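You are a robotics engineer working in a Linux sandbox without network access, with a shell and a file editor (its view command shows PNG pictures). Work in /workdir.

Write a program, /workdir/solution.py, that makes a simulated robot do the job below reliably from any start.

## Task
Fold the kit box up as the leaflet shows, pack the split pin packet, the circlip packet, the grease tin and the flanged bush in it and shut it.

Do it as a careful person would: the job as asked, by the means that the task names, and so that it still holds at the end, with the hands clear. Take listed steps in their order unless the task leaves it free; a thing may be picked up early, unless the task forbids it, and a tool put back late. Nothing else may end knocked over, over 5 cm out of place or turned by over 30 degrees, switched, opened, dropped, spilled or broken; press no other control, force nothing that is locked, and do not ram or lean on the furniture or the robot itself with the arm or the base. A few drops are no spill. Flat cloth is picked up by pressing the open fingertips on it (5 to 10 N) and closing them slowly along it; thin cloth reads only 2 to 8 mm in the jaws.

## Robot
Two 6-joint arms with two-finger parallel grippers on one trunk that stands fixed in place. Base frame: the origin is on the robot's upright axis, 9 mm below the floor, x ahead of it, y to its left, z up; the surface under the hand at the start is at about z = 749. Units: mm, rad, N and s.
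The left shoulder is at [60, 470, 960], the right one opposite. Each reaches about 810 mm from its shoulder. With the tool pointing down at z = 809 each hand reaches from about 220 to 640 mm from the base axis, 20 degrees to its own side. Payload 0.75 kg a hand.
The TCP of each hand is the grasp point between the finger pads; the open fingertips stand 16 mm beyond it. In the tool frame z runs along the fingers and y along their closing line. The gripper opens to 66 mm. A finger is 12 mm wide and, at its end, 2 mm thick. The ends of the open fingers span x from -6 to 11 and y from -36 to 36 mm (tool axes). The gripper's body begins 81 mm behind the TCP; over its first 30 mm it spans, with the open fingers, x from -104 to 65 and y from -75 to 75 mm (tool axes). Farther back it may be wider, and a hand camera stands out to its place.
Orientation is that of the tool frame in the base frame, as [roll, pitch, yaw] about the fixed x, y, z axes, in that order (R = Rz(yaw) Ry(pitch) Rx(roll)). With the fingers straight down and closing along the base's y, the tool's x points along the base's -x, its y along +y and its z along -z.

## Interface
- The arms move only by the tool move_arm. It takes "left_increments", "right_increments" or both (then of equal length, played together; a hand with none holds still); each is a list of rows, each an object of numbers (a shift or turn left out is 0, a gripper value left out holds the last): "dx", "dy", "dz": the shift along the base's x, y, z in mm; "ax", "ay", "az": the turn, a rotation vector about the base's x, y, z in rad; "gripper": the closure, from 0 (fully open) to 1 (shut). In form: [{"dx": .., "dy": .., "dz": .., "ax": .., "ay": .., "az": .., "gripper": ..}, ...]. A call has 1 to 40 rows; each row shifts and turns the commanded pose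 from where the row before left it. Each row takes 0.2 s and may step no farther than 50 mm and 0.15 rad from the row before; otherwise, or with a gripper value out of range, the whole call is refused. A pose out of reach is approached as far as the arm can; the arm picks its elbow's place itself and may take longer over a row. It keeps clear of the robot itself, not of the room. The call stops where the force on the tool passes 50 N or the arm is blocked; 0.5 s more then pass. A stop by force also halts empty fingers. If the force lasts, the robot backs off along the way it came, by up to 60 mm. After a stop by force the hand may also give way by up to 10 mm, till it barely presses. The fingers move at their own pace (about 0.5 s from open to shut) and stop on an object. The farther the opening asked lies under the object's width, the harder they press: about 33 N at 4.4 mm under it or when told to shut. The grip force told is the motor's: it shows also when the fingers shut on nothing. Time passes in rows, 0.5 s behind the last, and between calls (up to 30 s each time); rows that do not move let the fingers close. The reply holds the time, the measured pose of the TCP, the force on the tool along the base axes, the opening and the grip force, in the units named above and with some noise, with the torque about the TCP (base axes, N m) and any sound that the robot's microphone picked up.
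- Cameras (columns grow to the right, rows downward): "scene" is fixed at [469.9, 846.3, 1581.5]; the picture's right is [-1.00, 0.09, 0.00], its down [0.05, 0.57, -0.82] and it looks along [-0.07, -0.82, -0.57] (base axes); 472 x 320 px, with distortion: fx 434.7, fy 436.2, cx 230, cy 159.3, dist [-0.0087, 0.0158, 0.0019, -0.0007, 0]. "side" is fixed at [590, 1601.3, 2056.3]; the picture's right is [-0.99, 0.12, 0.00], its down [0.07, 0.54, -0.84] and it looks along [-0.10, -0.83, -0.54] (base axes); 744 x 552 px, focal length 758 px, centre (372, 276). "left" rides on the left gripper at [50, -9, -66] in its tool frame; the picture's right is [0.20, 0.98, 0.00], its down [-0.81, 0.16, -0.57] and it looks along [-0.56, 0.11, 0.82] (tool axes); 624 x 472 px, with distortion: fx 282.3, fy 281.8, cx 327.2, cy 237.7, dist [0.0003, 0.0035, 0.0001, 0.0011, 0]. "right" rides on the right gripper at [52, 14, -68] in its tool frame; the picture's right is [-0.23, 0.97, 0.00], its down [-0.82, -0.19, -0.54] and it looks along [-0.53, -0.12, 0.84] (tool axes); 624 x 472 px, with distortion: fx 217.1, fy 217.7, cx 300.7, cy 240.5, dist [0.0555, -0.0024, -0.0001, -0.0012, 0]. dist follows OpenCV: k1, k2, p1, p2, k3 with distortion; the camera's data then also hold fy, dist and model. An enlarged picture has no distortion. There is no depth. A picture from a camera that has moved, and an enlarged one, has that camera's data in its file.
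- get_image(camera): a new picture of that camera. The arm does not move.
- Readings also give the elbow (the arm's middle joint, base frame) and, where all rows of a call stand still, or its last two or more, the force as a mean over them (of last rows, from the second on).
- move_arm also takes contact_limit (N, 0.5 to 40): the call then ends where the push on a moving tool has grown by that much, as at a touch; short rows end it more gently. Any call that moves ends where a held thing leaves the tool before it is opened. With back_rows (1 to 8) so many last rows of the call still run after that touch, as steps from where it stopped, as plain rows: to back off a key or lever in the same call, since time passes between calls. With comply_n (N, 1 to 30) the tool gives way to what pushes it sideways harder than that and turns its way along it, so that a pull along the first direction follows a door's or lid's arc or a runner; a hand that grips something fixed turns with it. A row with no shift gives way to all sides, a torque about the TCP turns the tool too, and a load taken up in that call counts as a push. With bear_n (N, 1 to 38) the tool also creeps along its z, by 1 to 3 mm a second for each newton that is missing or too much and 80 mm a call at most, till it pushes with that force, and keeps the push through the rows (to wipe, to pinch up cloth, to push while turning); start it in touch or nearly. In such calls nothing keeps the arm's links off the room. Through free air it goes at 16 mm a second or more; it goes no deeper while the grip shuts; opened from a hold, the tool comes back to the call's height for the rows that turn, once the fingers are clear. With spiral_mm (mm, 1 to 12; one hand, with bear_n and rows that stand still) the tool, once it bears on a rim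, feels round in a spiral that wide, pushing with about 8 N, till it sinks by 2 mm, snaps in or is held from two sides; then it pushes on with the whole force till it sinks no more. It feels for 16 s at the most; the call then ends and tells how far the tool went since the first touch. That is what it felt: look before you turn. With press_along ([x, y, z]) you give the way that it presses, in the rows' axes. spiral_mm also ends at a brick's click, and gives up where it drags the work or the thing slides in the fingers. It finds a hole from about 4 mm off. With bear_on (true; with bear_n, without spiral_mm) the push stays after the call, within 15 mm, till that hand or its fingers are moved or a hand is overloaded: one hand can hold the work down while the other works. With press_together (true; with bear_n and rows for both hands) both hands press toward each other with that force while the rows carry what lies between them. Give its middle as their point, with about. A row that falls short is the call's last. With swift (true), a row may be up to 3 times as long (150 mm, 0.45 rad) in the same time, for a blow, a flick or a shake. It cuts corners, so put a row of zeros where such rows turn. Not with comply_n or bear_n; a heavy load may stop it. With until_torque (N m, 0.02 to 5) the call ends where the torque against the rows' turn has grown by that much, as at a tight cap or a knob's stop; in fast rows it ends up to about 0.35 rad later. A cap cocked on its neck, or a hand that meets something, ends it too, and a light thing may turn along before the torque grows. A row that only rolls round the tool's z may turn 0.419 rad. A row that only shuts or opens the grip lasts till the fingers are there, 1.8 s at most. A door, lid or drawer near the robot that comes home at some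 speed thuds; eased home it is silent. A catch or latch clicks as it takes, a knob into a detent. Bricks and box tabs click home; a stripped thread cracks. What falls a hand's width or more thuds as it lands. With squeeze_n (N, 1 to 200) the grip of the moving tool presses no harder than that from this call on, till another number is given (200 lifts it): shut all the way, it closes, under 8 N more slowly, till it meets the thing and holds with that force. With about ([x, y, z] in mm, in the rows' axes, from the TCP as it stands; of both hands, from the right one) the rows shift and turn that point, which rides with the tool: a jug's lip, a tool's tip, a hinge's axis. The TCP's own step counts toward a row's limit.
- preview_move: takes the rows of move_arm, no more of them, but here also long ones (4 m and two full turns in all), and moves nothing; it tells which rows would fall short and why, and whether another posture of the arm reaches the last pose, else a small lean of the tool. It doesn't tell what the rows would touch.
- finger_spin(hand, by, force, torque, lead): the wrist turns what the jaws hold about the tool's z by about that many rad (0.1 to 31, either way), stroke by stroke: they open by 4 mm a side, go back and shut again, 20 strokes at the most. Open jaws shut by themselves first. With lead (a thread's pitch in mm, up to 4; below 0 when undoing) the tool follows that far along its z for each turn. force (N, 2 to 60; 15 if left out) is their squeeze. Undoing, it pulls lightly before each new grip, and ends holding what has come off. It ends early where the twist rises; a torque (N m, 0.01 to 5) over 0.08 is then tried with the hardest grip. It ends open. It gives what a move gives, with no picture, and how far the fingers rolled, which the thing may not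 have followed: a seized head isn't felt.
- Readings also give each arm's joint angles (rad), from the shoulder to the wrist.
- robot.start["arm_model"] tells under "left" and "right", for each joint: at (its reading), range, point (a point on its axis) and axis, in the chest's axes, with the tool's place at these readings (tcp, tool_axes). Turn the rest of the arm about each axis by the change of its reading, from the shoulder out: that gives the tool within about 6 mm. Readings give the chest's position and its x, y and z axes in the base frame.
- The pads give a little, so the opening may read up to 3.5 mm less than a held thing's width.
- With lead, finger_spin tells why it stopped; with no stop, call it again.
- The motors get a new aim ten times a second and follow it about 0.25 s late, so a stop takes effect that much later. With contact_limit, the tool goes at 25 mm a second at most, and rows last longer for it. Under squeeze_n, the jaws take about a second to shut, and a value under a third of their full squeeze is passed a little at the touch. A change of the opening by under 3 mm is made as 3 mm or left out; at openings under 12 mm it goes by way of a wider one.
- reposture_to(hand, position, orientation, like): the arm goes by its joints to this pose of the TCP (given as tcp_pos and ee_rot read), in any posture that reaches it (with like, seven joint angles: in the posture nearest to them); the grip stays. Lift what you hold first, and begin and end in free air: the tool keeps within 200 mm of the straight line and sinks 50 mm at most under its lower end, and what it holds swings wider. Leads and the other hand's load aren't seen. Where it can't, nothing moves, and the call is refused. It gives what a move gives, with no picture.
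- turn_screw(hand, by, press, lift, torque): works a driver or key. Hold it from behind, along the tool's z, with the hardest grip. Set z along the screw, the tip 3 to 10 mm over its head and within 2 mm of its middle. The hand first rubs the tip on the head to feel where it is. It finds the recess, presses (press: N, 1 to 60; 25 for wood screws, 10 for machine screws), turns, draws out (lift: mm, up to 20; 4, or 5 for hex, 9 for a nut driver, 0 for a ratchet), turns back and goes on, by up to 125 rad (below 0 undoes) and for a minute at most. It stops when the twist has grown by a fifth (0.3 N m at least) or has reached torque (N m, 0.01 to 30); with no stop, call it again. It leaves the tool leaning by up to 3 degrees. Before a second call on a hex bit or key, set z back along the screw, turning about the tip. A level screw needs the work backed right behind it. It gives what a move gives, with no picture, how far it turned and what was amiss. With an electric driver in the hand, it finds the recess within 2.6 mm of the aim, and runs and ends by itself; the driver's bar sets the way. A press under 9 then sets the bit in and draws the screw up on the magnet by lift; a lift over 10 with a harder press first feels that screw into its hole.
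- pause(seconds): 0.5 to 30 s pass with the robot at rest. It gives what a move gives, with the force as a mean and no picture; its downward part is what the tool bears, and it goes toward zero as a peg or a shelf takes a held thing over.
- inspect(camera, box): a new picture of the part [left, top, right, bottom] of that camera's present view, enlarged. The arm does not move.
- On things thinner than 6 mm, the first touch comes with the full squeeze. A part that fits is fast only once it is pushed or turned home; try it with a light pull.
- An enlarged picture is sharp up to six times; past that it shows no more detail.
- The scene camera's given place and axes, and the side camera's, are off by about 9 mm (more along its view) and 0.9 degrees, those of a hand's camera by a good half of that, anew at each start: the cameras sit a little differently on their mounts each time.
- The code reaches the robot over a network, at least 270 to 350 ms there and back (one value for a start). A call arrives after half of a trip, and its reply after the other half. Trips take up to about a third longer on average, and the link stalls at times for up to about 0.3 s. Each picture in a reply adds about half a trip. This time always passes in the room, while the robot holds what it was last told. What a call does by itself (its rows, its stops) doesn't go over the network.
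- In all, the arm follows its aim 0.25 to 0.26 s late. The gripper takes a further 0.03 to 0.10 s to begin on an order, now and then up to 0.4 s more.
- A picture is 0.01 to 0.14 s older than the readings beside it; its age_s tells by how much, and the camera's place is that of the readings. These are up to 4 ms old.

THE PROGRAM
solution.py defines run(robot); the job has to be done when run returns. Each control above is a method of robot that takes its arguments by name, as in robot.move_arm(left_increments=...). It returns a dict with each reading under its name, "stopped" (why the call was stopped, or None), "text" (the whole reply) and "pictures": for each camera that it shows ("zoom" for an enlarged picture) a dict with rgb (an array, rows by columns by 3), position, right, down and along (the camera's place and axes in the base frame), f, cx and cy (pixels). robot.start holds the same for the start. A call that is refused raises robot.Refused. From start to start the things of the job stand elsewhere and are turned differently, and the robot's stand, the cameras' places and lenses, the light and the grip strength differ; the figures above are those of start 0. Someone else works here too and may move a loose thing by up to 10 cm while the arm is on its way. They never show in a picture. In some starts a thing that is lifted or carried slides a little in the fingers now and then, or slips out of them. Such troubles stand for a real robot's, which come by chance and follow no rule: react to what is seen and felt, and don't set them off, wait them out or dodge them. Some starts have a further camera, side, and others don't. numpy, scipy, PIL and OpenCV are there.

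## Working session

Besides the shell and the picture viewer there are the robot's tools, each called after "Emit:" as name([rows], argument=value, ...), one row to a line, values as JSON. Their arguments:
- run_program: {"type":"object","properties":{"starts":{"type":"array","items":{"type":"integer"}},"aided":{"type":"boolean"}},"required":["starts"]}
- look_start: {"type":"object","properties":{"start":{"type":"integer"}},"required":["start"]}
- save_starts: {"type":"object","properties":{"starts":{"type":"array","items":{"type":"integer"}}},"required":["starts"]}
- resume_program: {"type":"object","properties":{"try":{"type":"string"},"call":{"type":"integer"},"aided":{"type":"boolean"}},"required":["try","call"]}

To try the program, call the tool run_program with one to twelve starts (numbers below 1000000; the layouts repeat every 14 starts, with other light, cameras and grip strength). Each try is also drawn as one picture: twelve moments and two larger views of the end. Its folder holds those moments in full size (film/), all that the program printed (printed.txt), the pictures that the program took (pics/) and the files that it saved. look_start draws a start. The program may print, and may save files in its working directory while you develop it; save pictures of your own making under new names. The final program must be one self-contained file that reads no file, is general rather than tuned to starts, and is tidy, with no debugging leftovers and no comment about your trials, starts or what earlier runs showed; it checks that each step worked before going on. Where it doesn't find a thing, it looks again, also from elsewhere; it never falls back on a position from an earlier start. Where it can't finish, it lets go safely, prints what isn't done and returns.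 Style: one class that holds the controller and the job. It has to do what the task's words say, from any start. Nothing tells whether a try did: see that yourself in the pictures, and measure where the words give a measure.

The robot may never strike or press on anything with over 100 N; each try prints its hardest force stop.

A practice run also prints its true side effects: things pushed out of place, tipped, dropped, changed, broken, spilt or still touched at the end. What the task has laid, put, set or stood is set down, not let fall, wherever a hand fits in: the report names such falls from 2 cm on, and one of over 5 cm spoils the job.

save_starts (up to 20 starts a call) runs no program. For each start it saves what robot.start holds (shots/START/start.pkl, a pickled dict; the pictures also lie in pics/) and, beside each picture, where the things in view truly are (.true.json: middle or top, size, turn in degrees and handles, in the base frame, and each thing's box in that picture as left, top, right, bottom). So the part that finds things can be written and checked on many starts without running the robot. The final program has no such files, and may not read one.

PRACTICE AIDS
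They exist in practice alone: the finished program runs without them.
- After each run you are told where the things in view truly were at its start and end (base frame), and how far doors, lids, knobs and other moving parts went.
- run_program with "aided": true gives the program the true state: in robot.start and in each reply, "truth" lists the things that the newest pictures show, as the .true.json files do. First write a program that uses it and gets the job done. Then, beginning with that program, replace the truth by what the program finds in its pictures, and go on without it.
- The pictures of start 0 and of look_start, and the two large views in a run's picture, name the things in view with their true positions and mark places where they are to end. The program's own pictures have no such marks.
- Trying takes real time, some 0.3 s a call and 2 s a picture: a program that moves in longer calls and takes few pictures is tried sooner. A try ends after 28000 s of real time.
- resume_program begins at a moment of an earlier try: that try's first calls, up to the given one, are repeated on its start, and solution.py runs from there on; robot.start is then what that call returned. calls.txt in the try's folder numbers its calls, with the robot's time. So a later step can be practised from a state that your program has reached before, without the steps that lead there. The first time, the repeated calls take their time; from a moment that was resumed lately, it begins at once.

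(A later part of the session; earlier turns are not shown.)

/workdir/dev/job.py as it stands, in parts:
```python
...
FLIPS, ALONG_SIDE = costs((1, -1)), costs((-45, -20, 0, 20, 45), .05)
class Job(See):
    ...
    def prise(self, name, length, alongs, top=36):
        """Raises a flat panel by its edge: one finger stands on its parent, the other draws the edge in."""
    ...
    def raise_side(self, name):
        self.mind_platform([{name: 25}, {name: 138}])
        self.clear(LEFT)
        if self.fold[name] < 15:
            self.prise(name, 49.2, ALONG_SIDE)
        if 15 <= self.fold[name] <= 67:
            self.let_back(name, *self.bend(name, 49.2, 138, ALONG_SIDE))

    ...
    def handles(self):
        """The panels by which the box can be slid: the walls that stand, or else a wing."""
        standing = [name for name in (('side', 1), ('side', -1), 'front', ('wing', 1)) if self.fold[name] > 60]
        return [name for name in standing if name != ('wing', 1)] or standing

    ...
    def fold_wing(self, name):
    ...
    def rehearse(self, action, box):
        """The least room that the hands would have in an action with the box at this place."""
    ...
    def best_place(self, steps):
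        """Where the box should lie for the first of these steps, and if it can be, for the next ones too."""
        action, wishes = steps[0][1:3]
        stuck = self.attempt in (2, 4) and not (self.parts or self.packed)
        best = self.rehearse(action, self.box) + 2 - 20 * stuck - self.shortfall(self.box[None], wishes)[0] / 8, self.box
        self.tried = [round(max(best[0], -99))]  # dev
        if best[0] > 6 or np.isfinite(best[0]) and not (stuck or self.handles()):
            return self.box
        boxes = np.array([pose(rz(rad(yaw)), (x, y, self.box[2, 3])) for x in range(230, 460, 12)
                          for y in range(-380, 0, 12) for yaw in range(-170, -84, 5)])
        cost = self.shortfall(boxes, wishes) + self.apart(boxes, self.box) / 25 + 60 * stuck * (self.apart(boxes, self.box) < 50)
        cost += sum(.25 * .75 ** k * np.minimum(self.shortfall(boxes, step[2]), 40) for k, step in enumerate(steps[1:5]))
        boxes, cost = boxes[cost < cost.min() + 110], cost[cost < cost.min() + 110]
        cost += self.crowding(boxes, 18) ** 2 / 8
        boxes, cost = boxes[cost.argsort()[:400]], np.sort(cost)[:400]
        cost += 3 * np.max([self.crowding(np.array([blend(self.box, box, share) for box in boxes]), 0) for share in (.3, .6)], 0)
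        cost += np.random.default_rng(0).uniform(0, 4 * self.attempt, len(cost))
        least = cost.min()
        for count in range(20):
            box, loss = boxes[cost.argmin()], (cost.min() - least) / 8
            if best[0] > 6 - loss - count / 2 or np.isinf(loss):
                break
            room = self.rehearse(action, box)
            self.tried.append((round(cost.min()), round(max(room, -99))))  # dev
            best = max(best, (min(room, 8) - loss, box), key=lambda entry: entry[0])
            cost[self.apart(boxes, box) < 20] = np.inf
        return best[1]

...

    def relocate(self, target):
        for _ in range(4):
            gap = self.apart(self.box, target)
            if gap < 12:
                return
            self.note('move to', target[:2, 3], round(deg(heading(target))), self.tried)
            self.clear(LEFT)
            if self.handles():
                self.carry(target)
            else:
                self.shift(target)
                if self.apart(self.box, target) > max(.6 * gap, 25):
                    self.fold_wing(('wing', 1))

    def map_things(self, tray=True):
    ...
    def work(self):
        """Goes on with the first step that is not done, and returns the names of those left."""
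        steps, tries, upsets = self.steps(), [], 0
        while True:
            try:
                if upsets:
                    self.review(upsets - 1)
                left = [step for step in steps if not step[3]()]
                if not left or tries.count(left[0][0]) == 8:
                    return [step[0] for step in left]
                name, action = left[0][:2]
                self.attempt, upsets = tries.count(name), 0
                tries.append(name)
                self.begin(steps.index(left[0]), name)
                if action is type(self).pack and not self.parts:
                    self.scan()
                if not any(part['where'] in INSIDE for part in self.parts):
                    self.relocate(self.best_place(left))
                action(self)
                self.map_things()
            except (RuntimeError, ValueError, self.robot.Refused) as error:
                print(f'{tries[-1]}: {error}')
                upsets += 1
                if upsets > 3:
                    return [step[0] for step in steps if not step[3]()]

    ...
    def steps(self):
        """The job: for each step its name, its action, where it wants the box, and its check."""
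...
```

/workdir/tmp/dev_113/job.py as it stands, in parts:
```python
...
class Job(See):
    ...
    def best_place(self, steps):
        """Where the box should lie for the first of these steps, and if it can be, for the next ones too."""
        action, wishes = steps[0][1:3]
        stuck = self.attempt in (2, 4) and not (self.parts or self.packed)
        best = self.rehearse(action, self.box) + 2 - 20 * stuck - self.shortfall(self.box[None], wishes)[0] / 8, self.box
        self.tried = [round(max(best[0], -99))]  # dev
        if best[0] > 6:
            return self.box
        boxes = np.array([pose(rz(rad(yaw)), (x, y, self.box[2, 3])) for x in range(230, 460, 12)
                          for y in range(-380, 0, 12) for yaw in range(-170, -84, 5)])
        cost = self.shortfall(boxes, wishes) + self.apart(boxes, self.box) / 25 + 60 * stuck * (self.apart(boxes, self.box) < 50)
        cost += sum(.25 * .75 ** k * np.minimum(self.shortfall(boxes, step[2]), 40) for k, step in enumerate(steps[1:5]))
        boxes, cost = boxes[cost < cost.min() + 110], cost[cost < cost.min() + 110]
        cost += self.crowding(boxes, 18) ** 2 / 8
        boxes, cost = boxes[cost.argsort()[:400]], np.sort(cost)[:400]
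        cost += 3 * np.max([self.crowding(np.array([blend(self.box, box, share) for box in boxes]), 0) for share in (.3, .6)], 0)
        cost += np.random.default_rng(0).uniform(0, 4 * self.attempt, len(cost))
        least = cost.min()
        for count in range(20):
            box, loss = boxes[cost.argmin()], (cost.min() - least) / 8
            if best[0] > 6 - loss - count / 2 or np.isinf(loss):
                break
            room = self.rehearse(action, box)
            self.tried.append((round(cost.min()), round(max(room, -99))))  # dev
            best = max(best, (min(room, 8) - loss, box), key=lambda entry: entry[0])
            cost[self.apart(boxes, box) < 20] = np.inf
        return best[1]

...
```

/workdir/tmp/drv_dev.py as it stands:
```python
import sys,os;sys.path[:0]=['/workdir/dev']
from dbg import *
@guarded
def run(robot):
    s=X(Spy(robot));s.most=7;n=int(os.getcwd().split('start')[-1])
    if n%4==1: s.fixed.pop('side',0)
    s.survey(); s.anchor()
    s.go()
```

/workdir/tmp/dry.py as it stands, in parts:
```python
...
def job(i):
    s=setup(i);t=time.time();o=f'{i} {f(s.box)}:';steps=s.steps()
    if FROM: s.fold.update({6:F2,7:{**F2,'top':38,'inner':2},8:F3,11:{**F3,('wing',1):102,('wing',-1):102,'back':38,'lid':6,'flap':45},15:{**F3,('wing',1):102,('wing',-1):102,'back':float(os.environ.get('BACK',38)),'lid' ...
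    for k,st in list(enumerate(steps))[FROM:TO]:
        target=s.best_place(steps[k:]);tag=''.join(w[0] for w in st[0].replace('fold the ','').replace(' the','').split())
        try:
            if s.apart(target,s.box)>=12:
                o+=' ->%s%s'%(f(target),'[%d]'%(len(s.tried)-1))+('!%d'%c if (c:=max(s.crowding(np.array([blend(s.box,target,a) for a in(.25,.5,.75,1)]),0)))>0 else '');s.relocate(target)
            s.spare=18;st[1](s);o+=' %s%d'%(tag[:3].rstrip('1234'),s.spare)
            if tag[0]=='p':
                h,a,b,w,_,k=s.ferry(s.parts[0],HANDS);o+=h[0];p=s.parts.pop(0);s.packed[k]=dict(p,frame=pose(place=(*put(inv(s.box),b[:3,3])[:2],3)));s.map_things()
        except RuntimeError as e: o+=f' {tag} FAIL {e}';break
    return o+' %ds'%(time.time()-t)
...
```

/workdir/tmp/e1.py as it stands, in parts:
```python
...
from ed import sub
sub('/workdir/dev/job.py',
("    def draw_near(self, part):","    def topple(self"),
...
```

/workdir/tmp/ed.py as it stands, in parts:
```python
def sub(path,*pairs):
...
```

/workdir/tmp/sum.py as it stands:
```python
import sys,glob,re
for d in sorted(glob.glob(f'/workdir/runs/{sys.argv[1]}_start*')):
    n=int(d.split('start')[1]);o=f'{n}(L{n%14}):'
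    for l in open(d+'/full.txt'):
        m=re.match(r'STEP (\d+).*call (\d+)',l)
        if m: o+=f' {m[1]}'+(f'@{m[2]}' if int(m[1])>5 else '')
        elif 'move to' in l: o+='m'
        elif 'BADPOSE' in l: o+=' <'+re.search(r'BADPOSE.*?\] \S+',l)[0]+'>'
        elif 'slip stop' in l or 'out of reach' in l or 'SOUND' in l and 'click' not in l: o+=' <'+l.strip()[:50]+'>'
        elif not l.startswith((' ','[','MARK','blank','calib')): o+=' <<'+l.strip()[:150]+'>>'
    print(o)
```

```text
start 292: the program ran to its end; ended at 413 s after 187 calls; force stops 0; side effects: kit box inner is still touched; picture: runs/114_start292/film.png
truly, at the start (base frame, mm): kit box middle [314.0, -124.0, 733.0], turned -106.0 degrees; split pin packet middle [493.0, 189.0, 745.0], turned -153.0 degrees; kit box inside top [316.0, -125.0, 734.0], turned -106.0 degrees; circlip packet middle [491.0, 112.0, 744.0], turned 10.0 degrees; grease tin middle [369.0, 119.0, 743.0], turned 94.0 degrees; flanged bush middle [357.0, 216.0, 744.0], turned -6.0 degrees; kit box back wall middle [407.0, -151.0, 733.0], turned to -0.0 degrees (shut 90.0, open 0.0); kit box front wall middle [222.0, -97.0, 733.0], turned to -0.0 degrees (shut 90.0, open 0.0); kit box right side middle [279.0, -245.0, 733.0], turned to 0.0 degrees (shut 90.0, open 0.0); kit box left side middle [350.0, -3.0, 733.0], turned to 0.0 degrees (shut 90.0, open 0.0); service kit tray middle [431.0, 165.0, 738.0], turned -92.0 degrees; kit box wall top middle [195.0, -89.0, 733.0], turned to -0.0 degrees (shut 90.0, open 0.0); kit box right back ear middle [371.0, -272.0, 733.0], turned to 0.0 degrees (shut 90.0, open 0.0); kit box left back ear middle [442.0, -30.0, 733.0], turned to 0.0 degrees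 (shut 90.0, open 0.0); kit box right front ear middle [185.0, -218.0, 733.0], turned to -0.0 degrees (shut 90.0, open 0.0); kit box inner wall middle [169.0, -81.0, 733.0], turned to -0.0 degrees (shut 90.0, open 0.0)
truly, at the end (base frame, mm): kit box middle [397.0, -203.0, 733.0], turned -140.0 degrees; split pin packet middle [493.0, 189.0, 745.0], turned -153.0 degrees; kit box inside top [398.0, -205.0, 734.0], turned -140.0 degrees; circlip packet middle [491.0, 112.0, 744.0], turned 10.0 degrees; grease tin middle [369.0, 119.0, 743.0], turned 94.0 degrees; flanged bush middle [357.0, 216.0, 744.0], turned -6.0 degrees; kit box right back ear middle [387.0, -309.0, 759.0], turned to 79.5 degrees (shut 90.0, open 0.0); kit box left front ear middle [415.0, -60.0, 757.0], turned to -4.9 degrees (shut 90.0, open 0.0); kit box inner wall middle [299.0, -88.0, 733.0], turned to 0.1 degrees (shut 90.0, open 0.0); kit box wall top middle [317.0, -109.0, 733.0], turned to -0.1 degrees (shut 90.0, open 0.0); kit box front wall middle [335.0, -130.0, 733.0], turned to 0.0 degrees (shut 90.0, open 0.0); kit box right side middle [319.0, -270.0, 757.0], turned to 85.9 degrees (shut 90.0, open 0.0); kit box back wall middle [460.0, -277.0, 733.0], turned to -0.0 degrees (shut 90.0, open 0.0); kit box lid middle [519.0, -346.0, 733.0], turned to 0.1 degrees (shut 90.0, open 0.0); kit box right lid wing middle [433.0, -423.0, 733.0], turned to 0.4 degrees (shut 90.0, open 0.0); kit box left side middle [476.0, -136.0, 757.0], turned to 84.7 degrees (shut 90.0, open 0.0)
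truly, parts that move: kit box back wall turns from 90 (shut) to 0 (open) degrees: -0 at the start, -0.6 to 0.2 on the way, -0 at the end; kit box front wall turns from 90 (shut) to 0 (open) degrees: -0 at the start, -0.4 to 0.2 on the way, 0 at the end; kit box right side turns from 90 (shut) to 0 (open) degrees: 0 at the start, 0 to 145.1 on the way, 85.9 at the end; kit box left side turns from 90 (shut) to 0 (open) degrees: 0 at the start, 0 to 144.6 on the way, 84.7 at the end; kit box wall top turns from 90 (shut) to 0 (open) degrees: -0 at the start, -0.1 to 0.1 on the way, -0.1 at the end; kit box right back ear turns from 90 (shut) to 0 (open) degrees: 0 at the start, -20.1 to 137.1 on the way, 79.5 at the end; kit box left back ear turns from 90 (shut) to 0 (open) degrees: 0 at the start, -18.9 to 0 on the way, -5.1 at the end; kit box right front ear turns from 90 (shut) to 0 (open) degrees: -0 at the start, -19.8 to 0.2 on the way, -5.1 at the end
ERROR SystemError('enough') [('run', 8), ('go', 129), ('work', 1327), ('begin', 127)]
```

```bash
cd /workdir; python tmp/sum.py 114; grep -v "^MARK" runs/114_start286/full.txt | cut -c1-170 | head -120
```

```text
280(L0): 0 1m 2 3 4 5 <<ERROR SystemError('enough') [('run', 8), ('go', 129), ('work', 1327), ('begin', 127)]>>
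281(L1): 0 1 2m 3 4 5 <<ERROR SystemError('enough') [('run', 8), ('go', 129), ('work', 1327), ('begin', 127)]>>
282(L2): 0 1 2m 3 4 5 <<ERROR SystemError('enough') [('run', 8), ('go', 129), ('work', 1327), ('begin', 127)]>>
283(L3): 0 1m 2 3 4 5 <<ERROR SystemError('enough') [('run', 8), ('go', 129), ('work', 1327), ('begin', 127)]>>
284(L4): 0 1 2m 3 4 5 <<ERROR SystemError('enough') [('run', 8), ('go', 129), ('work', 1327), ('begin', 127)]>>
285(L5): 0 <<fold the right side: the right hand has no room>> 0 1m 2 3 4 5 <<ERROR SystemError('enough') [('run', 8), ('go', 129), ('work', 1327), ('begin', 127)]>>
286(L6): 0 <slip stop 6> <<fold the left side: the right hand has no hold>> 0 <<fold the left side: the right hand has no hold>> 0mm 1 2 2 3 4m 5 <<ERROR SystemError('enough') [('run', 8), ('go', 129), ('work', 1327), ('begin', 127)]>>
288(L8): 0 1 2m 3 4 5 <<ERROR SystemError('enough') [('run', 8), ('go', 129), ('work', 1327), ('begin', 127)]>>
289(L9): 0 1 2m 2 3 4 5 <<ERROR SystemError('enough') [('run', 8), ('go', 129), ('work', 1327), ('begin', 127)]>>
292(L12): 0 1 2m 3 4 5 <<ERROR SystemError('enough') [('run', 8), ('go', 129), ('work', 1327), ('begin', 127)]>>
blank scene 0.71
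calibration 18 [1.6 1.4 1.3 2.9 1.4 1.  1.8 1.9 2.8 1.7 1.5 1.7 1.5 1.2 2.  1.7 2.4 2.4] 2.2
STEP 0 fold the left side t=112 call 66
   choose r (1, 45, -10) thing 6
[70] down: box[1 0 0] y0 t0 | r [-122.6 45.9 2.1] e[-0.9 0.9 -0.6] F[ 2 0 14] w66 g0
[72] caught: box[1 0 0] y0 t0 | r [-121.7 46.4 2. ] e[-0. 1.4 -0.7] F[ 1 0 31] w57 g4
[73] raised: box[1 0 0] y0 t0 Ls=5 | r [-121.3 46.3 4.2] e[ 0.4 1.3 -0.8] F[-13 -1 23] w57 g8
[74] prised: box[1 0 0] y0 t0 Ls=19 | r [-119.6 46.2 10.3] e[ 0.5 1.2 -1.1] F[-15 -1 22] w56 g10
[75] prised: box[1 0 0] y0 t0 Ls=28 | r [-117.9 46.4 13.8] e[ 0.8 1.4 -1. ] F[-14 0 24] w55 g9
[76] prised: box[1 0 0] y0 t0 Ls=17 | r [-112.3 45.9 17.7] e[ 2.4 0.9 -3.2] F[-8 0 23] w46 g0
[84] look 0.70: box[0 0 0] y0 t0
   choose r (1, 20, -20, 0)  18
  slip stop 6
[90] pinched: box[1 0 0] y0 t0 Ls=19 | r [-100.1 19.5 35.5] e[ 0.9 -0.5 -3.6] F[-4 0 -3] w0 g26
fold the left side: the right hand has no hold
[99] look 0.72: box[0 0 0] y0 t0
   choose r (0, 0)  18
[113] review: box[0 0 0] y0 t0
STEP 0 fold the left side t=203 call 113
   choose r (1, 20, -20, 5)  18
[121] pinched: box[1 0 0] y0 t0 | r [-103.8 19.5 36.6] e[ 0.3 -0.5 -0.8] F[-5 1 -1] w0 g26
fold the left side: the right hand has no hold
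[130] look 0.74: box[0 0 0] y0 t0
   choose r (0, 0)  18
[146] review: box[0 0 0] y0 t0
STEP 0 fold the left side t=256 call 146
   move to [ 338. -284.] -90 [-8, (13, 18)]
   choose r ((0, 40), 0, 0, 0)  18
[153] dragged: box[0 0 0] y0 t0 | r [ -5.2 112.8 2.7] e[-2. 0.2 -0.3] F[-1 -5 13] w66 g0
[159] look 0.63: box[0 0 0] y0 t0
   choose r (1, 14, 0)  18
[164] down: box[0 0 0] y0 t0 | r [109. 201.4 0.7] e[ 0.3 0.4 -0.9] F[-1 -1 10] w66 g0
[166] caught: box[0 0 0] y0 t0 | r [109.7 201.8 0.5] e[ 0.9 0.8 -1. ] F[ 3 -1 23] w57 g3
[167] raised: box[0 0 0] y0 t0 Rw=6 | r [110.3 202.4 2.3] e[ 1.5 1.4 -1.8] F[16 -3 32] w55 g12
[168] prised: box[0 0 0] y0 t0 Rw=22 | r [108.8 202.3 8.1] e[ 2.2 1.3 -2.3] F[21 -2 38] w54 g12
[169] prised: box[0 0 0] y0 t0 Rw=32 | r [107.5 202.2 11.4] e[ 2.6 1.2 -2.3] F[20 -3 37] w52 g13
[170] prised: box[0 0 0] y0 t0 Rw=51 | r [102.8 202.2 16.6] e[ 2.4 1.2 -2.6] F[18 -3 32] w50 g6
[178] look 0.63: box[0 0 0] y0 t0 Rw=24
   choose r (-1, 14, 0, 5) wrist 18
[186] pinched: box[0 0 2] y0 t1 Rw=84 | r [ 99.3 200.7 28.9] e[ 0.5 -0.3 0.3] F[ 3 -1 0] w2 g33
[187] bent: box[-2 1 2] y0 t1 Rw=136 | r [ 76.1 201. 21.6] e[-0.8 -0. 1.9] F[ 3 -1 2] w2 g34
[193] look 0.77: box[0 0 0] y0 t0 Rw=78
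   choose r (1, 14, 0)  18
[198] stood: box[0 0 0] y0 t0 Rw=82 | r [ 78.9 200.9 12.8] e[-3.1 -0.1 -2.2] F[ 0 0 15] w64 g0
[200] flat: box[0 0 0] y0 t0 Rw=172 | r [ 65.3 201.1 3.7] e[ 4.4 0.1 -0.4] F[ 3 0 20] w20 g3
[206] look 0.68: box[-1 0 0] y0 t0 Rw=100
   move to [ 338. -284.] -90 [-8, (13, 18)]
   choose r (('wing', 1), 0, -1, 0)  18
[211] carried: box[23 86 0] y49 t0 Rw=96 | r [-56. 281.1 27.9] e[ 1.3 1.7 -1.4] F[ 4 -2 1] w2 g18
[215] look 0.74: box[0 0 0] y0 t0
   choose r (1, 0, 0, 10)  18
[220] pinched: box[-2 0 1] y0 t1 Ls=78 | r [-111.1 0.4 37.8] e[-3.8 0.4 0.2] F[-4 2 -1] w2 g33
[221] bent: box[ 3 -1 1] y1 t0 Lbe=-2 Lfe=-2 Ls=136 | r [-74.3 -0.6 26.7] e[ 0.1 -0.6 0.8] F[-1 2 2] w2 g34
[228] look 0.61: box[1 0 0] y1 t0 Ls=77
STEP 1 square the left side t=444 call 228
   choose r (1, 0, 0)  18
[234] stood: box[1 0 0] y1 t0 | r [-90.3 -2.7 11.5] e[ 2.9 -2.7 -1.1] F[ 2 -1 23] w65 g0
[237] flat: box[1 0 0] y1 t0 Lbe=-16 Lfe=-16 Ls=143 | r [-75.3 -3.2 9.8] e[-4.3 -3.2 1.3] F[-5 -1 13] w22 g5
[243] look 0.62: box[1 0 0] y1 t0 Lbe=-3 Lfe=-3 Ls=85
STEP 2 fold the right side t=480 call 243
   choose r (-1, 0, 0)  18
[248] down: box[1 0 0] y1 t0 | r [122.6 -2.8 0.6] e[ 1. -2.8 -1.3] F[ 1 -1 8] w66 g0
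[250] caught: box[1 0 0] y1 t0 | r [123. -2.6 0.5] e[ 1.3 -2.6 -1.3] F[ 2 0 20] w57 g5
[251] raised: box[1 0 0] y1 t0 Rs=5 | r [123. -2.2 2.8] e[ 1.3 -2.2 -1.3] F[ 8 -4 22] w56 g9
[252] prised: box[1 0 0] y1 t0 Rs=19 | r [121.6 -1.9 8.8] e[ 1.5 -1.9 -1.8] F[12 -4 23] w56 g9
[253] prised: box[1 0 0] y1 t0 Rs=5 | r [115.4 -1.9 11.1] e[-3.3 -1.9 -2.9] F[ 9 -5 25] w50 g0
[254] prised: box[1 0 0] y1 t0 | r [111.5 -2.3 16.5] e[-3.2 -2.3 -3.6] F[11 -3 26] w49 g0
[262] look 0.70: box[0 0 0] y1 t0
STEP 2 fold the right side t=515 call 262
   choose r (-1, -20, 0)  18
[267] down: box[0 0 0] y1 t0 | r [122.4 -22. 0.9] e[ 0.7 -2. -1. ] F[ 1 -1 6] w65 g0
[269] caught: box[0 0 0] y1 t0 | r [121.5 -22. 1. ] e[-0.1 -2. -1. ] F[-1 -2 18] w58 g4
[270] raised: box[0 0 0] y1 t0 Rs=9 | r [121.8 -21.8 2.8] e[ 0.1 -1.8 -1.3] F[12 -4 29] w56 g6
[271] prised: box[0 0 0] y1 t0 Rs=23 | r [120.4 -21.7 8.6] e[ 0.3 -1.7 -1.9] F[15 -5 30] w55 g7
[272] prised: box[-1 0 0] y1 t0 Rs=31 | r [118.7 -21.6 12. ] e[-0. -1.6 -2. ] F[16 -6 31] w54 g5
[273] prised: box[-1 0 0] y1 t0 Rs=47 | r [114.6 -21.8 17.7] e[-0.1 -1.8 -2.5] F[15 -4 33] w52 g9
[281] look 0.70: box[0 0 0] y1 t0 Rs=21
   choose r (-1, 20, 0, 10)  18
[289] pinched: box[1 0 0] y-0 t0 Rs=79 | r [109.3 20.8 36.1] e[ 2.1 0.8 -0.5] F[ 2 -1 -2] w2 g32
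[290] bent: box[0 0 0] y-0 t0 Rbe=-2 Rfe=-2 Rs=137 | r [75.1 20.8 25.9] e[0.1 0.8 0.5] F[ 1 -2 3] w2 g32
[297] look 0.53: box[1 0 0] y0 t0 Rs=78
STEP 3 square the right side t=584 call 297
   choose r (1, 0, 0)  18
[301] stood: box[1 0 0] y0 t0 | r [92.2 0.7 11.2] e[-1. 0.7 -1.4] F[ 1 -2 11] w65 g0
[303] flat: box[1 0 0] y0 t0 Rbe=-17 Rfe=-17 Rs=142 | r [76.7 0.5 8.4] e[ 5.8 0.5 -0.1] F[ 4 1 18] w23 g6
[309] look 0.54: box[1 1 0] y0 t0 Rbe=-3 Rfe=-3 Rs=84
STEP 4 fold the right back ear t=615 call 309
   move to [ 386. -236.] -120 [-8, (8, 18)]
   choose r (('side', 1), 0, -1, 0)  18
[315] carried: box[-43 45 0] y-26 t0 Rs=81 | r [52.7 -0.9 29.3] e[0.1 2.2 0.1] F[ 1 -1 1] w2 g20
[320] look 0.56: box[0 0 0] y0 t0
   choose r (1, 32, 10)  18
   choose l ((-80, -160), 25, -30, 0) limits 18
[331] ear: box[-1 0 0] y0 t0 Rbe=138 Rs=87 | r [79.7 44. 31.4] e[-2. -0.5 -0.3] F[ 1 -2 1] w2 g32
[339] look 0.48: box[0 0 0] y0 t0 Rbe=80 Rs=84
STEP 5 fold the left back ear t=680 call 339
ERROR SystemError('enough') [('run', 8), ('go', 129), ('work', 1327), ('begin', 127)]
```

```bash
cd /workdir; grep -v "^MARK" runs/114_start285/full.txt | cut -c1-170 | head -50
```

```text
blank right 0.65
calibration 18 [3.5 2.  1.9 2.  1.3 2.4 3.1 2.3 3.1 0.9 2.4 1.5 0.9 1.3 2.2 1.5 1.8 1.3] 2.1
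STEP 0 fold the right side t=116 call 64
   choose r (1, 0, 0) limits 16
[68] down: box[0 1 0] y0 t0 | r [125.1 0.3 1.8] e[ 3.4 0.3 -0. ] F[ 4 0 14] w66 g0
[70] caught: box[3 0 0] y0 t0 | r [124.1 0.4 1.7] e[ 2.4 0.4 -0.1] F[ 2 0 24] w58 g8
[71] raised: box[3 0 0] y0 t0 Rs=5 | r [123.6 0.4 4. ] e[ 2. 0.4 -0.1] F[11 0 27] w58 g9
[72] prised: box[2 0 0] y0 t0 Rs=20 | r [120.7 0.2 10.1] e[ 0.6 0.2 -0.5] F[14 -1 28] w57 g8
[73] prised: box[0 1 0] y-1 t0 Rs=28 | r [117.9 -0. 13.5] e[-0.7 -0. -0.6] F[14 0 28] w56 g9
[74] prised: box[-1 1 0] y-1 t0 Rs=44 | r [112.8 0. 19.5] e[-1.9 0. -0.7] F[17 -1 31] w54 g8
[81] look 0.74 BAD Ls 9/0: box[ 0 -1 0] y-0 t0 Rs=20
   {'limits': 189, 'platform': 21}
fold the right side: the right hand has no room
[89] look 0.73 BAD Ls 9/0: box[ 0 -1 0] y-0 t0
   choose r (0, 0)  18
[101] review BAD Ls 9/0: box[0 0 0] y-1 t0
STEP 0 fold the right side t=185 call 101
   choose r (1, 20, -30, 5) limits -4
[106] pinched: box[-1 -1 0] y0 t0 Rs=84 | r [105.1 19.9 37.2] e[ 0.9 -0.1 0. ] F[4 0 2] w2 g33
[107] bent: box[-2 0 0] y0 t0 Rbe=-2 Rfe=-2 Rs=137 | r [73.6 19.7 26.1] e[-1.3 -0.3 0.8] F[ 5 -1 3] w2 g33
[113] look 0.67: box[-2 -1 0] y0 t0 Rs=78
STEP 1 square the right side t=222 call 113
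   move to [ 374. -212.] -120 [6, (6, 18)]
   choose r (('side', 1), 0, -1, 15)  18
[117] carried: box[127 47 0] y1 t0 Rs=75 | r [235.1 52. 28.1] e[-0.6 -0. -0.5] F[-2 2 -2] w2 g20
[121] look 0.74: box[0 1 0] y-0 t0
   choose r (1, 0, 0)  18
[125] stood: box[0 1 0] y-0 t0 | r [94.3 -0.9 12.5] e[ 1.1 -0.9 -0.2] F[ 3 -1 20] w64 g0
[127] flat: box[0 1 0] y-0 t0 Rbe=-25 Rfe=-25 Rs=147 | r [71.6 -0.8 10.7] e[ 0.7 -0.8 2.2] F[ 2 0 17] w23 g5
[132] look 0.77: box[1 0 0] y-0 t0 Rbe=-10 Rfe=-10 Rs=87
STEP 2 fold the left side t=276 call 132
   choose r (1, 0, -10) limits 17
[137] down: box[ 0 -1 0] y-0 t0 | r [-121.2 0.1 2.7] e[0.5 0.1 0. ] F[ 3 0 15] w65 g0
[139] caught: box[-1 0 0] y-0 t0 | r [-121.9 0.4 2.6] e[-0.2 0.4 -0.1] F[ 3 -2 26] w60 g12
[140] raised: box[-1 0 0] y-0 t0 Ls=4 | r [-121.2 0.5 4.8] e[ 0.5 0.5 -0.1] F[-13 1 22] w60 g12
[141] prised: box[2 0 0] y1 t0 Ls=20 | r [-116.7 0. 11. ] e[ 3.4 0. -0.4] F[-13 1 24] w59 g8
[142] prised: box[2 0 0] y1 t0 Ls=28 | r [-114.9 -0.1 14.4] e[ 3.8 -0.1 -0.4] F[-10 2 25] w58 g9
[143] prised: box[2 0 0] y1 t0 Ls=46 | r [-110. 0.3 20.7] e[ 4.7 0.3 -0.2] F[-3 0 29] w56 g6
[150] look 0.65: box[0 0 0] y-0 t0 Ls=20
   choose r (1, 0, -10, 0) limits 17
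[156] pinched: box[1 2 1] y1 t1 Ls=88 | r [-102.2 -0.1 38.1] e[-1.2 -0.1 0.9] F[-5 2 -1] w2 g33
[157] bent: box[2 1 0] y1 t0 Lbe=-2 Lfe=-2 Ls=137 | r [-75. 1.6 25.8] e[0. 1.6 0.4] F[0 0 2] w2 g32
[163] look 0.72: box[0 0 0] y0 t0 Ls=78
STEP 3 square the left side t=362 call 163
   choose r (1, 0, -10) wrist 18
[167] stood: box[0 0 0] y0 t0 | r [-90.5 -0.8 13. ] e[ 2.7 -0.8 -0.5] F[ 0 1 21] w65 g0
[170] flat: box[-2 0 0] y0 t0 Lbe=-28 Lfe=-28 Ls=148 | r [-71.2 -0.7 12.4] e[-0.3 -0.7 3.1] F[ 7 -2 22] w22 g2
[175] look 0.73: box[0 0 0] y0 t0 Lbe=-12 Lfe=-12 Ls=88
STEP 4 fold the right back ear t=396 call 175
   choose r (1, 40, 0)  18
```

```bash
cd /workdir/tmp; python - <<'E'
from ed import sub
sub('/workdir/dev/job.py',
"""        if best[0] > 6 or np.isfinite(best[0]) and not (stuck or self.handles()):
""","""        if best[0] > 6:
""",
"""    def relocate(self, target):
        for _ in range(4):
""","""    def relocate(self, steps):
        \"\"\"Slides the box to a better place; a flat blank that must move and will not be dragged gets a wing for a handle.\"\"\"
        target = self.best_place(steps)
        for _ in range(4):
""",
"""                    self.fold_wing(('wing', 1))
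""","""                    if self.attempt < 2 and np.isfinite(self.rehearse(steps[0][1], self.box)):
                        return
                    self.fold_wing(('wing', 1))
""",
"self.relocate(self.best_place(left))","self.relocate(left)",
"""        if self.fold[name] < 15:
            self.prise(name, 49.2, ALONG_SIDE)""","""        if self.fold[name] < (19.5 if self.attempt else 15):
            self.prise(name, 49.2, ALONG_SIDE)""")
sub('dry.py',"s.relocate(target)","s.relocate(steps[k:])")
E
timeout 570 python dry.py | grep -v short; cp drv_dev.py ../solution.py
```

```text
0 (269,-138,-136): ->(350,-236,-110)[1] ls17 sls18 ->(374,-236,-105)[1] rs17 srs18 rbe9 lbe7 rfe17 ->(326,-200,-160)[6]!6 lfe11 ->(350,-200,-155)[1] cfw9 lfw5 rw16 lw13 ->(302,-152,-150)[1] rbw15 pp15r pp11r pp5r ->(326,-140,-150)[7] pp2l sl17 121s
1 (300,-205,-140): ->(350,-284,-105)[1] ls17 sls18 rs10 srs18 ->(386,-236,-120)[1] rbe17 lbe17 rfe11 ->(374,-236,-135)[2] lfe4 cfw4 lfw7 rw14 lw12 ->(326,-200,-135)[1] rbw12 pp18r pp9r pp7r pp8r sl11 58s
2 (290,-85,-145): ->(374,-188,-160)[1] ls16 sls18 rs16 srs18 rbe18 lbe18 rfe6 lfe16 cfw8 lfw7 rw18 lw15 ->(326,-140,-150)[1] rbw14 pp6l ->(326,-116,-150)[8] pp1l pp6l pp4l sl17 45s
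3 (308,-150,-95): ls7 sls7 ->(374,-224,-100)[1] rs17 srs18 rbe7 ->(386,-236,-125)[1] lbe17 rfe13 ->(374,-212,-150)[2] lfe12 cfw6 lfw6 rw17 lw17 ->(326,-140,-150)[1] rbw13 pp14r pp18r ->(326,-116,-150)[3] pp5l pp3l sl11 80s
4 (301,-158,-121): ls16 sls18 ->(362,-212,-110)[1] rs13 srs18 rbe9 lbe7 rfe9 ->(362,-200,-150)[1] lfe10 cfw8 lfw7 rw17 lw15 ->(326,-140,-150)[1] rbw13 pp6l ->(302,-116,-150)[9] pp1l pp7r ->(302,-104,-155)[7] pp3l sl16 89s
5 (402,-77,-121): ->(374,-200,-120)[1] rs12 srs18 ls15 sls17 rbe18 lbe17 rfe10 ->(362,-200,-150)[1] lfe10 cfw9 lfw7 rw18 lw16 ->(326,-140,-150)[1] rbw14 pp6l ->(326,-116,-150)[9] pp1l pp4l ->(350,-116,-150)[4] pp4l sl18 79s
6 (302,-199,-142): ls12 sls18 ->(374,-224,-115)[1]!0 rs18 srs18 rbe17 lbe18 rfe11 ->(398,-224,-125)[6] lfe2 cfw8 lfw10 ->(302,-200,-125)[1] rw6 lw6 rbw13 pp17r pp13r pp6r pp0r ->(350,-200,-125)[1] sl13 72s
7 (355,-266,-106): rs13 srs18 ls9 sls18 ->(374,-236,-105)[1] rbe7 lbe5 rfe13 ->(362,-296,-140)[1] lfe8 ->(362,-308,-150)[3] cfw3 ->(374,-236,-115)[9] lfw0 ->(302,-236,-120)[3] rw10 lw10 rbw8 pp18r pp18r pp6r pp4r ->(338,-236,-130)[1] sl10 163s
8 (341,-181,-128): ls16 sls18 ->(374,-212,-110)[1] rs18 srs18 rbe15 lbe5 rfe9 ->(374,-212,-145)[1] lfe12 cfw8 lfw7 rw15 lw11 ->(326,-140,-145)[1] rbw15 pp15r pp6l pp7l pp1l sl14 70s
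9 (357,-153,-129): ls10 sls18 ->(362,-200,-105)[1] rs18 srs18 rbe7 lbe7 rfe10 ->(338,-188,-165)[1] lfe9 cfw8 lfw6 rw16 lw13 ->(326,-140,-150)[1] rbw14 pp6l ->(326,-116,-150)[2] pp7l pp6r pp4o4 FAIL no hand can take the part to the box 80s
```

```bash
cd /workdir; sed -n 962,1292p dev/job.py
```

```text
                print(f'survey: {error}')
                self.zero, self.mount = dict(zero), dict(mount)
                shots = list(self.look_round())
        self.find_rests()
        for camera in list(self.fixed):
            shot = self.shoot(camera, put(self.box, (0, 50, 0)), 240)
            if self.align(shot, .04):
                self.fixed[camera] = shot['pose']
            else:
                print('no fit', camera)  # dev
                del self.fixed[camera]

    def look_round(self):
        for hand, side in HANDS.items():
            for waist in (1, .6, .2):
                self.swing(hand, np.array([side * waist, -.2, 1.5, 0, 1.75, 0]))
                yield self.shoot(hand)
            self.swing(hand, self.rest[hand])

    def find_rests(self):
        """Turns each resting arm out of the fixed cameras' view of the box."""
        marks, eyes = put(self.box, lattice([(-150, 150), (-170, 290), (0, 0)], 60)), [eye[:3, 3] for eye in self.fixed.values()]
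        for hand, side in HANDS.items():
            options = []
            for waist, stoop in zip((*np.linspace(self.rest[hand][0], -.25 * side, 4), -.25 * side, -.5 * side), (0, 0, 0, 0, .4, .4)):
                q = np.r_[waist, self.rest[hand][1:] + (stoop, 0, 0, -stoop, 0)]
                cloud = self.arm_cloud(hand, q)[:, None]
                hidden = sum((norm(np.cross(cloud - eye, unit(marks - eye)), axis=2).min(0) < 40).mean() for eye in eyes)
                if not options or self.room(hand, q, OPEN, self.things, ())[0] > 30:
                    options.append((hidden + .05 * len(options), q))
            self.rest[hand] = min(options, key=lambda option: option[0])[1]
            self.swing(hand, self.rest[hand])

    def take_stock(self, shots):
        for shot in shots:
            shot['pose'] = self.tip_at(shot['name'], shot['q']) @ inv(TIP) @ self.mount[shot['name']]
        taken = [(put(self.box, (0, y, 0)), 185) for y in (-100, 0, 100, 200)]
        self.leaflet, self.tray = self.find_leaflet(shots), self.find_tray(shots, self.box, 550, taken)
        if self.leaflet is None or self.tray is None:
            raise RuntimeError('the tray or the leaflet is not to be seen')
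        self.edge = pose(rz(heading(self.box + self.tray + self.leaflet)), put(self.box, (0, -178, 0)))
        self.parts, self.packed = [], {}
        self.map_things()

    # ------------------------------------------------------------------ packing

    def parts_on(self, where, shot):
        """The parts that a picture shows in the box, on the tray, or on the tray and the bench round it."""
        ground, outside = raised(self.tray, TRAY_FLOOR), (np.abs(GRID) - TRAY)[..., :2].max(2)
        zones = [outside < 2]
        if where == 'box':
            ground, zones = raised(self.box, CARD), [(np.abs(GRID - 3 * EY) < (99, 65, 1)).all(2)]
        elif where == 'bench':
            card = cv2.resize(cv2.dilate(self.shadow(shot, self.fold).astype('u1'), disc(1)), shot['free'].shape[::-1])
            shot, zones = dict(shot, free=shot['free'] * (1 - card)), [outside < 9, outside > -7]
        parts = [dict(part, where=where) for part in self.find_parts(shot, ground, zones)]
        return [part for part in parts if part['frame'][0, 3] > 190 and self.margins(part['frame'][None], np.zeros((1, 3)))['leaflet'] > 10]

    def hover(self, hand, place, distance, view=0):
        """A picture of a place from above; the views differ in how the hand is turned."""
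        def path(lean, roll):
            return [pose(self.pointing(hand, place, lean, 0, roll), place) @ pose(place=(distance / 6, 0, -distance))]
        self.clear(OTHER[hand])
        options = ranked(costs(range(0, 41, 5), .2), costs(range(-90, 91, 30), .06, (0, 60, -60)[view % 3]))
        self.reach(hand, path(*self.choose(hand, path, options))[0], OPEN, 0)
        return self.shoot(hand)

    @staticmethod
    def near(part, others, gap=15):
        return [other for other in others if norm((other['frame'] - part['frame'])[:2, 3]) < gap]

    def nearest(self, place):
        return min(HANDS, key=lambda hand: norm(place - self.shoulder[hand]))

    def scan(self):
        """Finds the parts that are still to be packed: on the tray, on the bench or astray in the box."""
        place, missing = self.tray[:3, 3], len(SLOTS) - len(self.packed)
        shot = self.hover(self.nearest(place), place, 290, self.attempt)
        self.log('scan', [shot])
        tray = self.find_tray([shot], self.tray, 300)
        self.tray = self.tray if tray is None else tray
        parts = self.parts_on('tray', shot)
        if sum(part['whole'] for part in parts) < missing:
            parts += self.parts_on('tray', self.hover(self.nearest(place), place, 290, self.attempt + 1))
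            parts.sort(key=lambda part: (not part['whole'], -part['sides'].prod()))
            parts = [part for count, part in enumerate(parts) if not self.near(part, parts[:count], 25)]
        parts.sort(key=lambda part: (not part['round'], norm(part['frame'][:2, 3])))
        if len(parts) < missing:
            between = .6 * place + .4 * self.box[:3, 3]
            astray = [part for part in self.parts_on('bench', self.hover(self.nearest(between), between, 290, self.attempt))
                      + self.parts_on('bench', shot) if not self.near(part, parts, 25)]
            parts += sorted(astray, key=lambda part: norm(part['frame'][:3, 3] - between))[:1]
            parts[:0] = self.fallen_in() if self.taken else []
        self.parts = parts[:missing]
        if not parts:
            raise RuntimeError('no part is to be seen')
        self.note('scan', round(self.share, 2), [(part['frame'][:2, 3].round(), part['sides'].round(), part['round'], part['where']) for part in self.parts])

    def fallen_in(self):
        """The parts in the box that were not laid there."""
        shots = [self.hover(RIGHT, put(self.box, (x, 0, 0)), 200, self.attempt + view) for x, view in ((-70, 0), (70, 0), (0, 1), (0, 2))]
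        self.log('heap', shots)
        inside = max((self.parts_on('box', shot) for shot in shots[::-1]), key=len)
        return self.find_heaped(shots, self.taken) or [
            part for part in inside if len(inside) > len(self.packed) and not self.near(part, self.packed_parts())]

    def packed_parts(self):
        return [dict(part, frame=self.box @ part['frame']) for part in self.packed.values()]

    @staticmethod
    def part_cloud(part):
        ring = border(part['sides'] / 2, 4)[0]
        return put(part['frame'], (unit(ring) * part['sides'][1] / 2 if part['round'] else ring) + PART_HEIGHT * EZ)

    @staticmethod
    def flanged(part):
        return part['round'] and part['sides'].mean() < 47 and part['hue'] > .1

    def ferry(self, part, hands):
        """The hand, and its poses, that best take a part from where it lies to a free place in the box."""
        others = [self.part_cloud(other) for other in self.parts[1:] + self.packed_parts()]
        card, plans, spare = np.concatenate([self.card_cloud(), *others]), [], self.spare
        free = [slot for slot in range(len(SLOTS)) if slot not in self.packed]
        free = [slot for slot in free if (slot < 2) == part['round']] or free
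        taken = put(inv(self.box), np.concatenate([1e3 * EX[None], *others]))[:, :2]
        places = {(slot, shift): abs(shift) / 9 + slot % 2 * (6 if slot < 2 else 0)
                  - 3 * min(0, (np.abs(taken - SLOTS[slot] - (0, shift)) - part['sides'] / 2).max(1).min())
                  for slot in free for shift in ((0,) if slot < 2 else (0, 9, 18, -9))}

        def opening(skew):
            return min((part['sides'][0] + 12) / np.cos(rad(skew)) + abs(skew) / 6, OPEN)

        def take(twist, skew, tilt, lean):
            tip = part['frame'] @ pose(rz(rad(twist + skew))) @ held((0, 0, 0), tilt, 1, lean)
            ends = put(inv(self.tray) @ tip, [(x, y * opening(skew), 0) for x in (-6, 6) for y in (-.5, .5)])
            outside = (np.abs(ends) - TRAY)[:, :2].max(1)
            ground = np.where((-11 < outside) & (outside < 20), 11, TRAY_FLOOR + FLANGE * self.flanged(part))
            tip = raised(tip, max((ground + 2 - ends[:, 2]).max(), 5))
            return [tip, backed(tip, 90), raised(tip, 70)]

        def leave(place, twist, tilt, lean):
            spot = np.r_[SLOTS[place[0]], CARD] + place[1] * EY
            tip = self.box @ pose(rz(rad(twist)), spot) @ held((0, 0, 7 + abs(tilt) / 4), tilt, 1, lean)
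            return [tip, raised(tip, 70)]
        twists, skews = (range(0, 360, 30), (0,)) if part['round'] else ((0, 180), (-12, 0, 12))
        grips = ranked(costs(twists), costs(skews, .3), costs(range(-15, 16, 5), .6), costs(range(-40, 41, 5), .2))
        grips = [(cost, grip) for cost, grip in grips
                 if (take(*grip)[0] - part['frame'])[2, 3] + .38 * abs(grip[2]) - .07 * abs(grip[3]) < PART_HEIGHT - 1]
        for hand in hands:
            self.spare, rigid = 18, self.arm_cloud(OTHER[hand], self.rest[OTHER[hand]])
            try:
                _, skew, tilt, lean = first = self.choose(hand, take, grips, opening(0), rigid, card)
                turns = (0, -15, 15, -30, 30, -45, 45) if part['round'] else (0, -6, 6)
                options = ranked(places, {half + twist + skew / 4: abs(twist) / turns[-1] for half in (0, 180) for twist in turns},
                                 costs(range(tilt - 10, tilt + 11, 5), .5, tilt), costs(range(lean - 20, lean + 21, 5), .3, lean))
                last = self.choose(hand, leave, options, opening(0) - 4, rigid, card, 0)
            except RuntimeError:
                continue
            start, end = take(*first)[0], leave(*last)[0]
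            low = put(end @ inv(start) @ part['frame'], border(part['sides'] / 2, 10)[0])[:, 2].min() - self.box[2, 3] - CARD
            plans.append((self.spare - np.abs(first[1:]) @ (.3, .6, .2), self.spare, hand, start, raised(end, -low), opening(skew), skew, last[0][0]))
        if not plans:
            raise RuntimeError('no hand can take the part to the box')
        _, least, *plan = max(plans, key=lambda plan: plan[0])
        self.spare = min(spare, least)
        return plan

    def grasp(self, hand, part, take, width, skew):
        """Shuts the fingers on a part; one that is caught by its flange or askew is taken anew."""
        self.squeeze, self.taken = 12 if part['round'] else 10, part
        self.reach(hand, raised(take, 25), width, 0)
        self.move(hand, take, speed=30, free=False)
        self.move(hand, width=0, free=False)
        self.wait(1)
        self.tell('grip', hand)
        caught = self.now[hand + '_gripper_width']
        for rise in (3, 6):
            if self.flanged(part) and self.now[hand + '_gripper_width'] > 35.5:
                self.move(hand, width=width, free=False)
                self.move(hand, raised(take, rise), speed=10, free=False)
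                self.move(hand, width=0, free=False)
                self.wait(1)
                self.tell('grip', hand)
        if skew and caught > part['sides'][0] + 3.5:
            angle = np.sign(skew) * min(2.6 * (caught + 2 - part['sides'][0]), 28)
            self.move(hand, pose(rz(rad(angle)) @ take[:3, :3], take[:3, 3]), speed=20, free=False)
            if self.now[hand + '_gripper_width'] > caught - 4:
                self.move(hand, width=width, free=False)
            self.move(hand, take, speed=20, free=False)
            self.move(hand, width=0, free=False)
            self.wait(1)
            self.tell('grip', hand)

    def bring(self, hand, tip):
        self.check_grip(hand, 10, OPEN)
        self.move(hand, raised(self.wanted(hand), 30), speed=50, push=(0, 0, 0), free=False)
        self.check_grip(hand, 10, OPEN)
        self.reach(hand, raised(tip, 55), 0, 15)

    def set_down(self, hand, tip):
        self.move(hand, raised(tip, 50))
        self.check_grip(hand, 10, OPEN)
        self.move(hand, tip, speed=25, push=-2 * EZ)
        self.tell('laid', hand)

    def transfer(self, hand, take, leave):
        """Lays a part down at a pose given in the box; if the hand does not get down there, it brings the part back."""
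        try:
            self.bring(hand, self.box @ leave)
            with contextlib.suppress(RuntimeError):
                self.look()
            target = self.box @ leave
            self.set_down(hand, target)
            if (self.tip(hand) - target)[2, 3] > 12:
                raise RuntimeError('something is in the way')
        except RuntimeError:
            target = take
            self.bring(hand, take)
            self.set_down(hand, take)
        self.move(hand, width=self.now[hand + '_gripper_width'] + 8, push=(0, 0, 0), free=False)
        self.move(hand, raised(target, 75), speed=60)
        if target is take:
            raise RuntimeError('the part did not go into the box')

    def way_in(self, hand, part, length):
        """A shift of a part toward a hand that keeps it on the tray."""
        start = part['frame'][:3, 3]
        end = start + length * unit((self.shoulder[hand] - start) * [1, 1, 0])
        if part['where'] == 'tray':
            end = put(self.tray, np.clip(put(inv(self.tray), end), np.r_[45 - TRAY[:2], 0], np.r_[TRAY[:2] - 45, 50]))
        return pose(place=end - start)

    def draw_near(self, part):
        """Takes a far part by its near end and slides it within reach."""
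        def path(twist, side, lean):
            grip = held((0, side * (part['sides'][1] / 2 - 13) * (not part['round']), 10), 0, 1, side * lean)
            tip = part['frame'] @ pose(rz(rad(twist))) @ grip
            return [tip, self.way_in(hand, part, 80) @ tip, raised(tip, 25)]
        twists = costs(range(0, 360, 30)) if part['round'] else {half + skew: abs(skew) / 3 for half in (0, 180) for skew in (-10, 0, 10)}
        for hand in HANDS:
            try:
                way = self.choose(hand, path, ranked(twists, FLIPS, costs(range(20, 46, 5), .1)), rigid=NOTHING, card=self.card_cloud())
                break
            except RuntimeError:
                continue
        else:
            return self.drag(self.nearest(part['frame'][:3, 3]), part)
        start, end, _ = path(*way)
        self.clear(OTHER[hand])
        self.grasp(hand, part, start, OPEN, 0)
        self.move(hand, raised(start, 2), raised(end, 2), end, speed=30, free=False)
        self.tell('drawn', hand)
        self.move(hand, width=OPEN, free=False)
        self.move(hand, raised(end, 60))

    def drag(self, hand, part):
        """Drags a part by its top, only a short way since the tray may come along."""
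        def path(lean, roll):
            place = put(part['frame'], (0, 0, PART_HEIGHT + 3))
            tip = pose(self.pointing(hand, place, lean, 0, roll), place)
            return [tip, self.way_in(hand, part, 35) @ tip, raised(tip, 50)]
        self.clear(OTHER[hand])
        tips = path(*self.choose(hand, path, ranked(costs(range(0, 61, 10), .1), costs((0, 180))), 20, card=self.card_cloud()))
        self.press(hand, tips[0], 20, 4)
        self.move(hand, tips[1], speed=40)
        self.lift(hand)

    def topple(self, hand, part):
        """Tips a part that stands on edge over till it falls flat."""
        def path(twist, side, lean):
            edge = part['frame'] @ pose(rz(rad(twist))) @ pose(place=9 * side * EX)
            tips = [edge @ pose(ry(rad(side * tilt))) @ held((-9 * side, 0, 28), 0, 1, lean) for tilt in (0, 20, 40)]
            return [*tips, backed(tips[-1], 60), raised(tips[0], 50)]
        tips = path(*self.choose(hand, path, ranked(costs((0, 180)), FLIPS, costs(range(-40, 41, 10), .2)), 40, card=self.card_cloud()))
        self.squeeze = 8
        self.reach(hand, tips[0], 50)
        self.move(hand, width=0, free=False)
        self.move(hand, *tips[1:3], speed=25, free=False)
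        self.move(hand, width=28, free=False)
        self.move(hand, tips[3], speed=40)

    def pack(self):
        part = self.parts[0]
        if part['where'] in INSIDE and self.attempt > 5:
            return self.count_in(part, min(set(range(len(SLOTS))) - set(self.packed),
                                           key=lambda slot: norm(put(self.box, (*SLOTS[slot], 0)) - part['frame'][:3, 3])))
        self.map_things(tray=False)
        try:
            hand, take, *_ = self.ferry(part, HANDS)
        except RuntimeError:
            if self.dry or part['where'] in INSIDE:
                raise
            self.parts = []
            return self.draw_near(part)
        if self.dry:
            return
        self.clear(OTHER[hand])
        self.reach(hand, backed(take, 90), OPEN, 0)
        if part['where'] != 'heap':
            shot = self.shoot(hand)
            self.log('near', [shot])
            near = self.near(part, self.parts_on(part['where'], shot), 25)
            if not near and self.attempt < 2:
                raise RuntimeError('the part is not where it was')
            near = (near or [part])[0]
            if near['whole'] and near['sides'][0] < 26 and self.attempt < 4:
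                self.parts = []
                return self.topple(hand, near)
            if near['whole']:
                axes, part = part['frame'][:3, :3], dict(near, round=(part if part['whole'] else near)['round'])
                part['frame'] = pose(axes, part['frame'][:3, 3]) if part['round'] else part['frame']
        self.note('part', part['frame'][:2, 3], part['sides'])
        hand, take, leave, width, skew, slot = self.ferry(part, [hand])
        self.grasp(hand, part, take, width, skew)
        leave = inv(self.box) @ leave
        self.transfer(hand, take, leave)
        self.move(hand, width=OPEN)
        shot, part = self.shoot(hand), dict(part, frame=self.box @ leave @ inv(take) @ part['frame'])
        self.log('laid', [shot])
        near = self.near(part, self.parts_on('box', shot), 20) or self.near(part, self.parts_on('box', self.hover(RIGHT, self.box[:3, 3], 220)), 20)
        if not near:
            raise RuntimeError('the part is not seen in the box')
        self.note('seen', put(inv(self.box), near[0]['frame'][:3, 3]), near[0]['sides'])
        self.count_in(dict(part, frame=near[0]['frame']), slot)

    def count_in(self, part, slot):
        self.packed, self.parts = {**self.packed, slot: dict(part, frame=inv(self.box) @ part['frame'])}, self.parts[1:]

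    # ------------------------------------------------------------------ the whole job

    def let_go(self):
```

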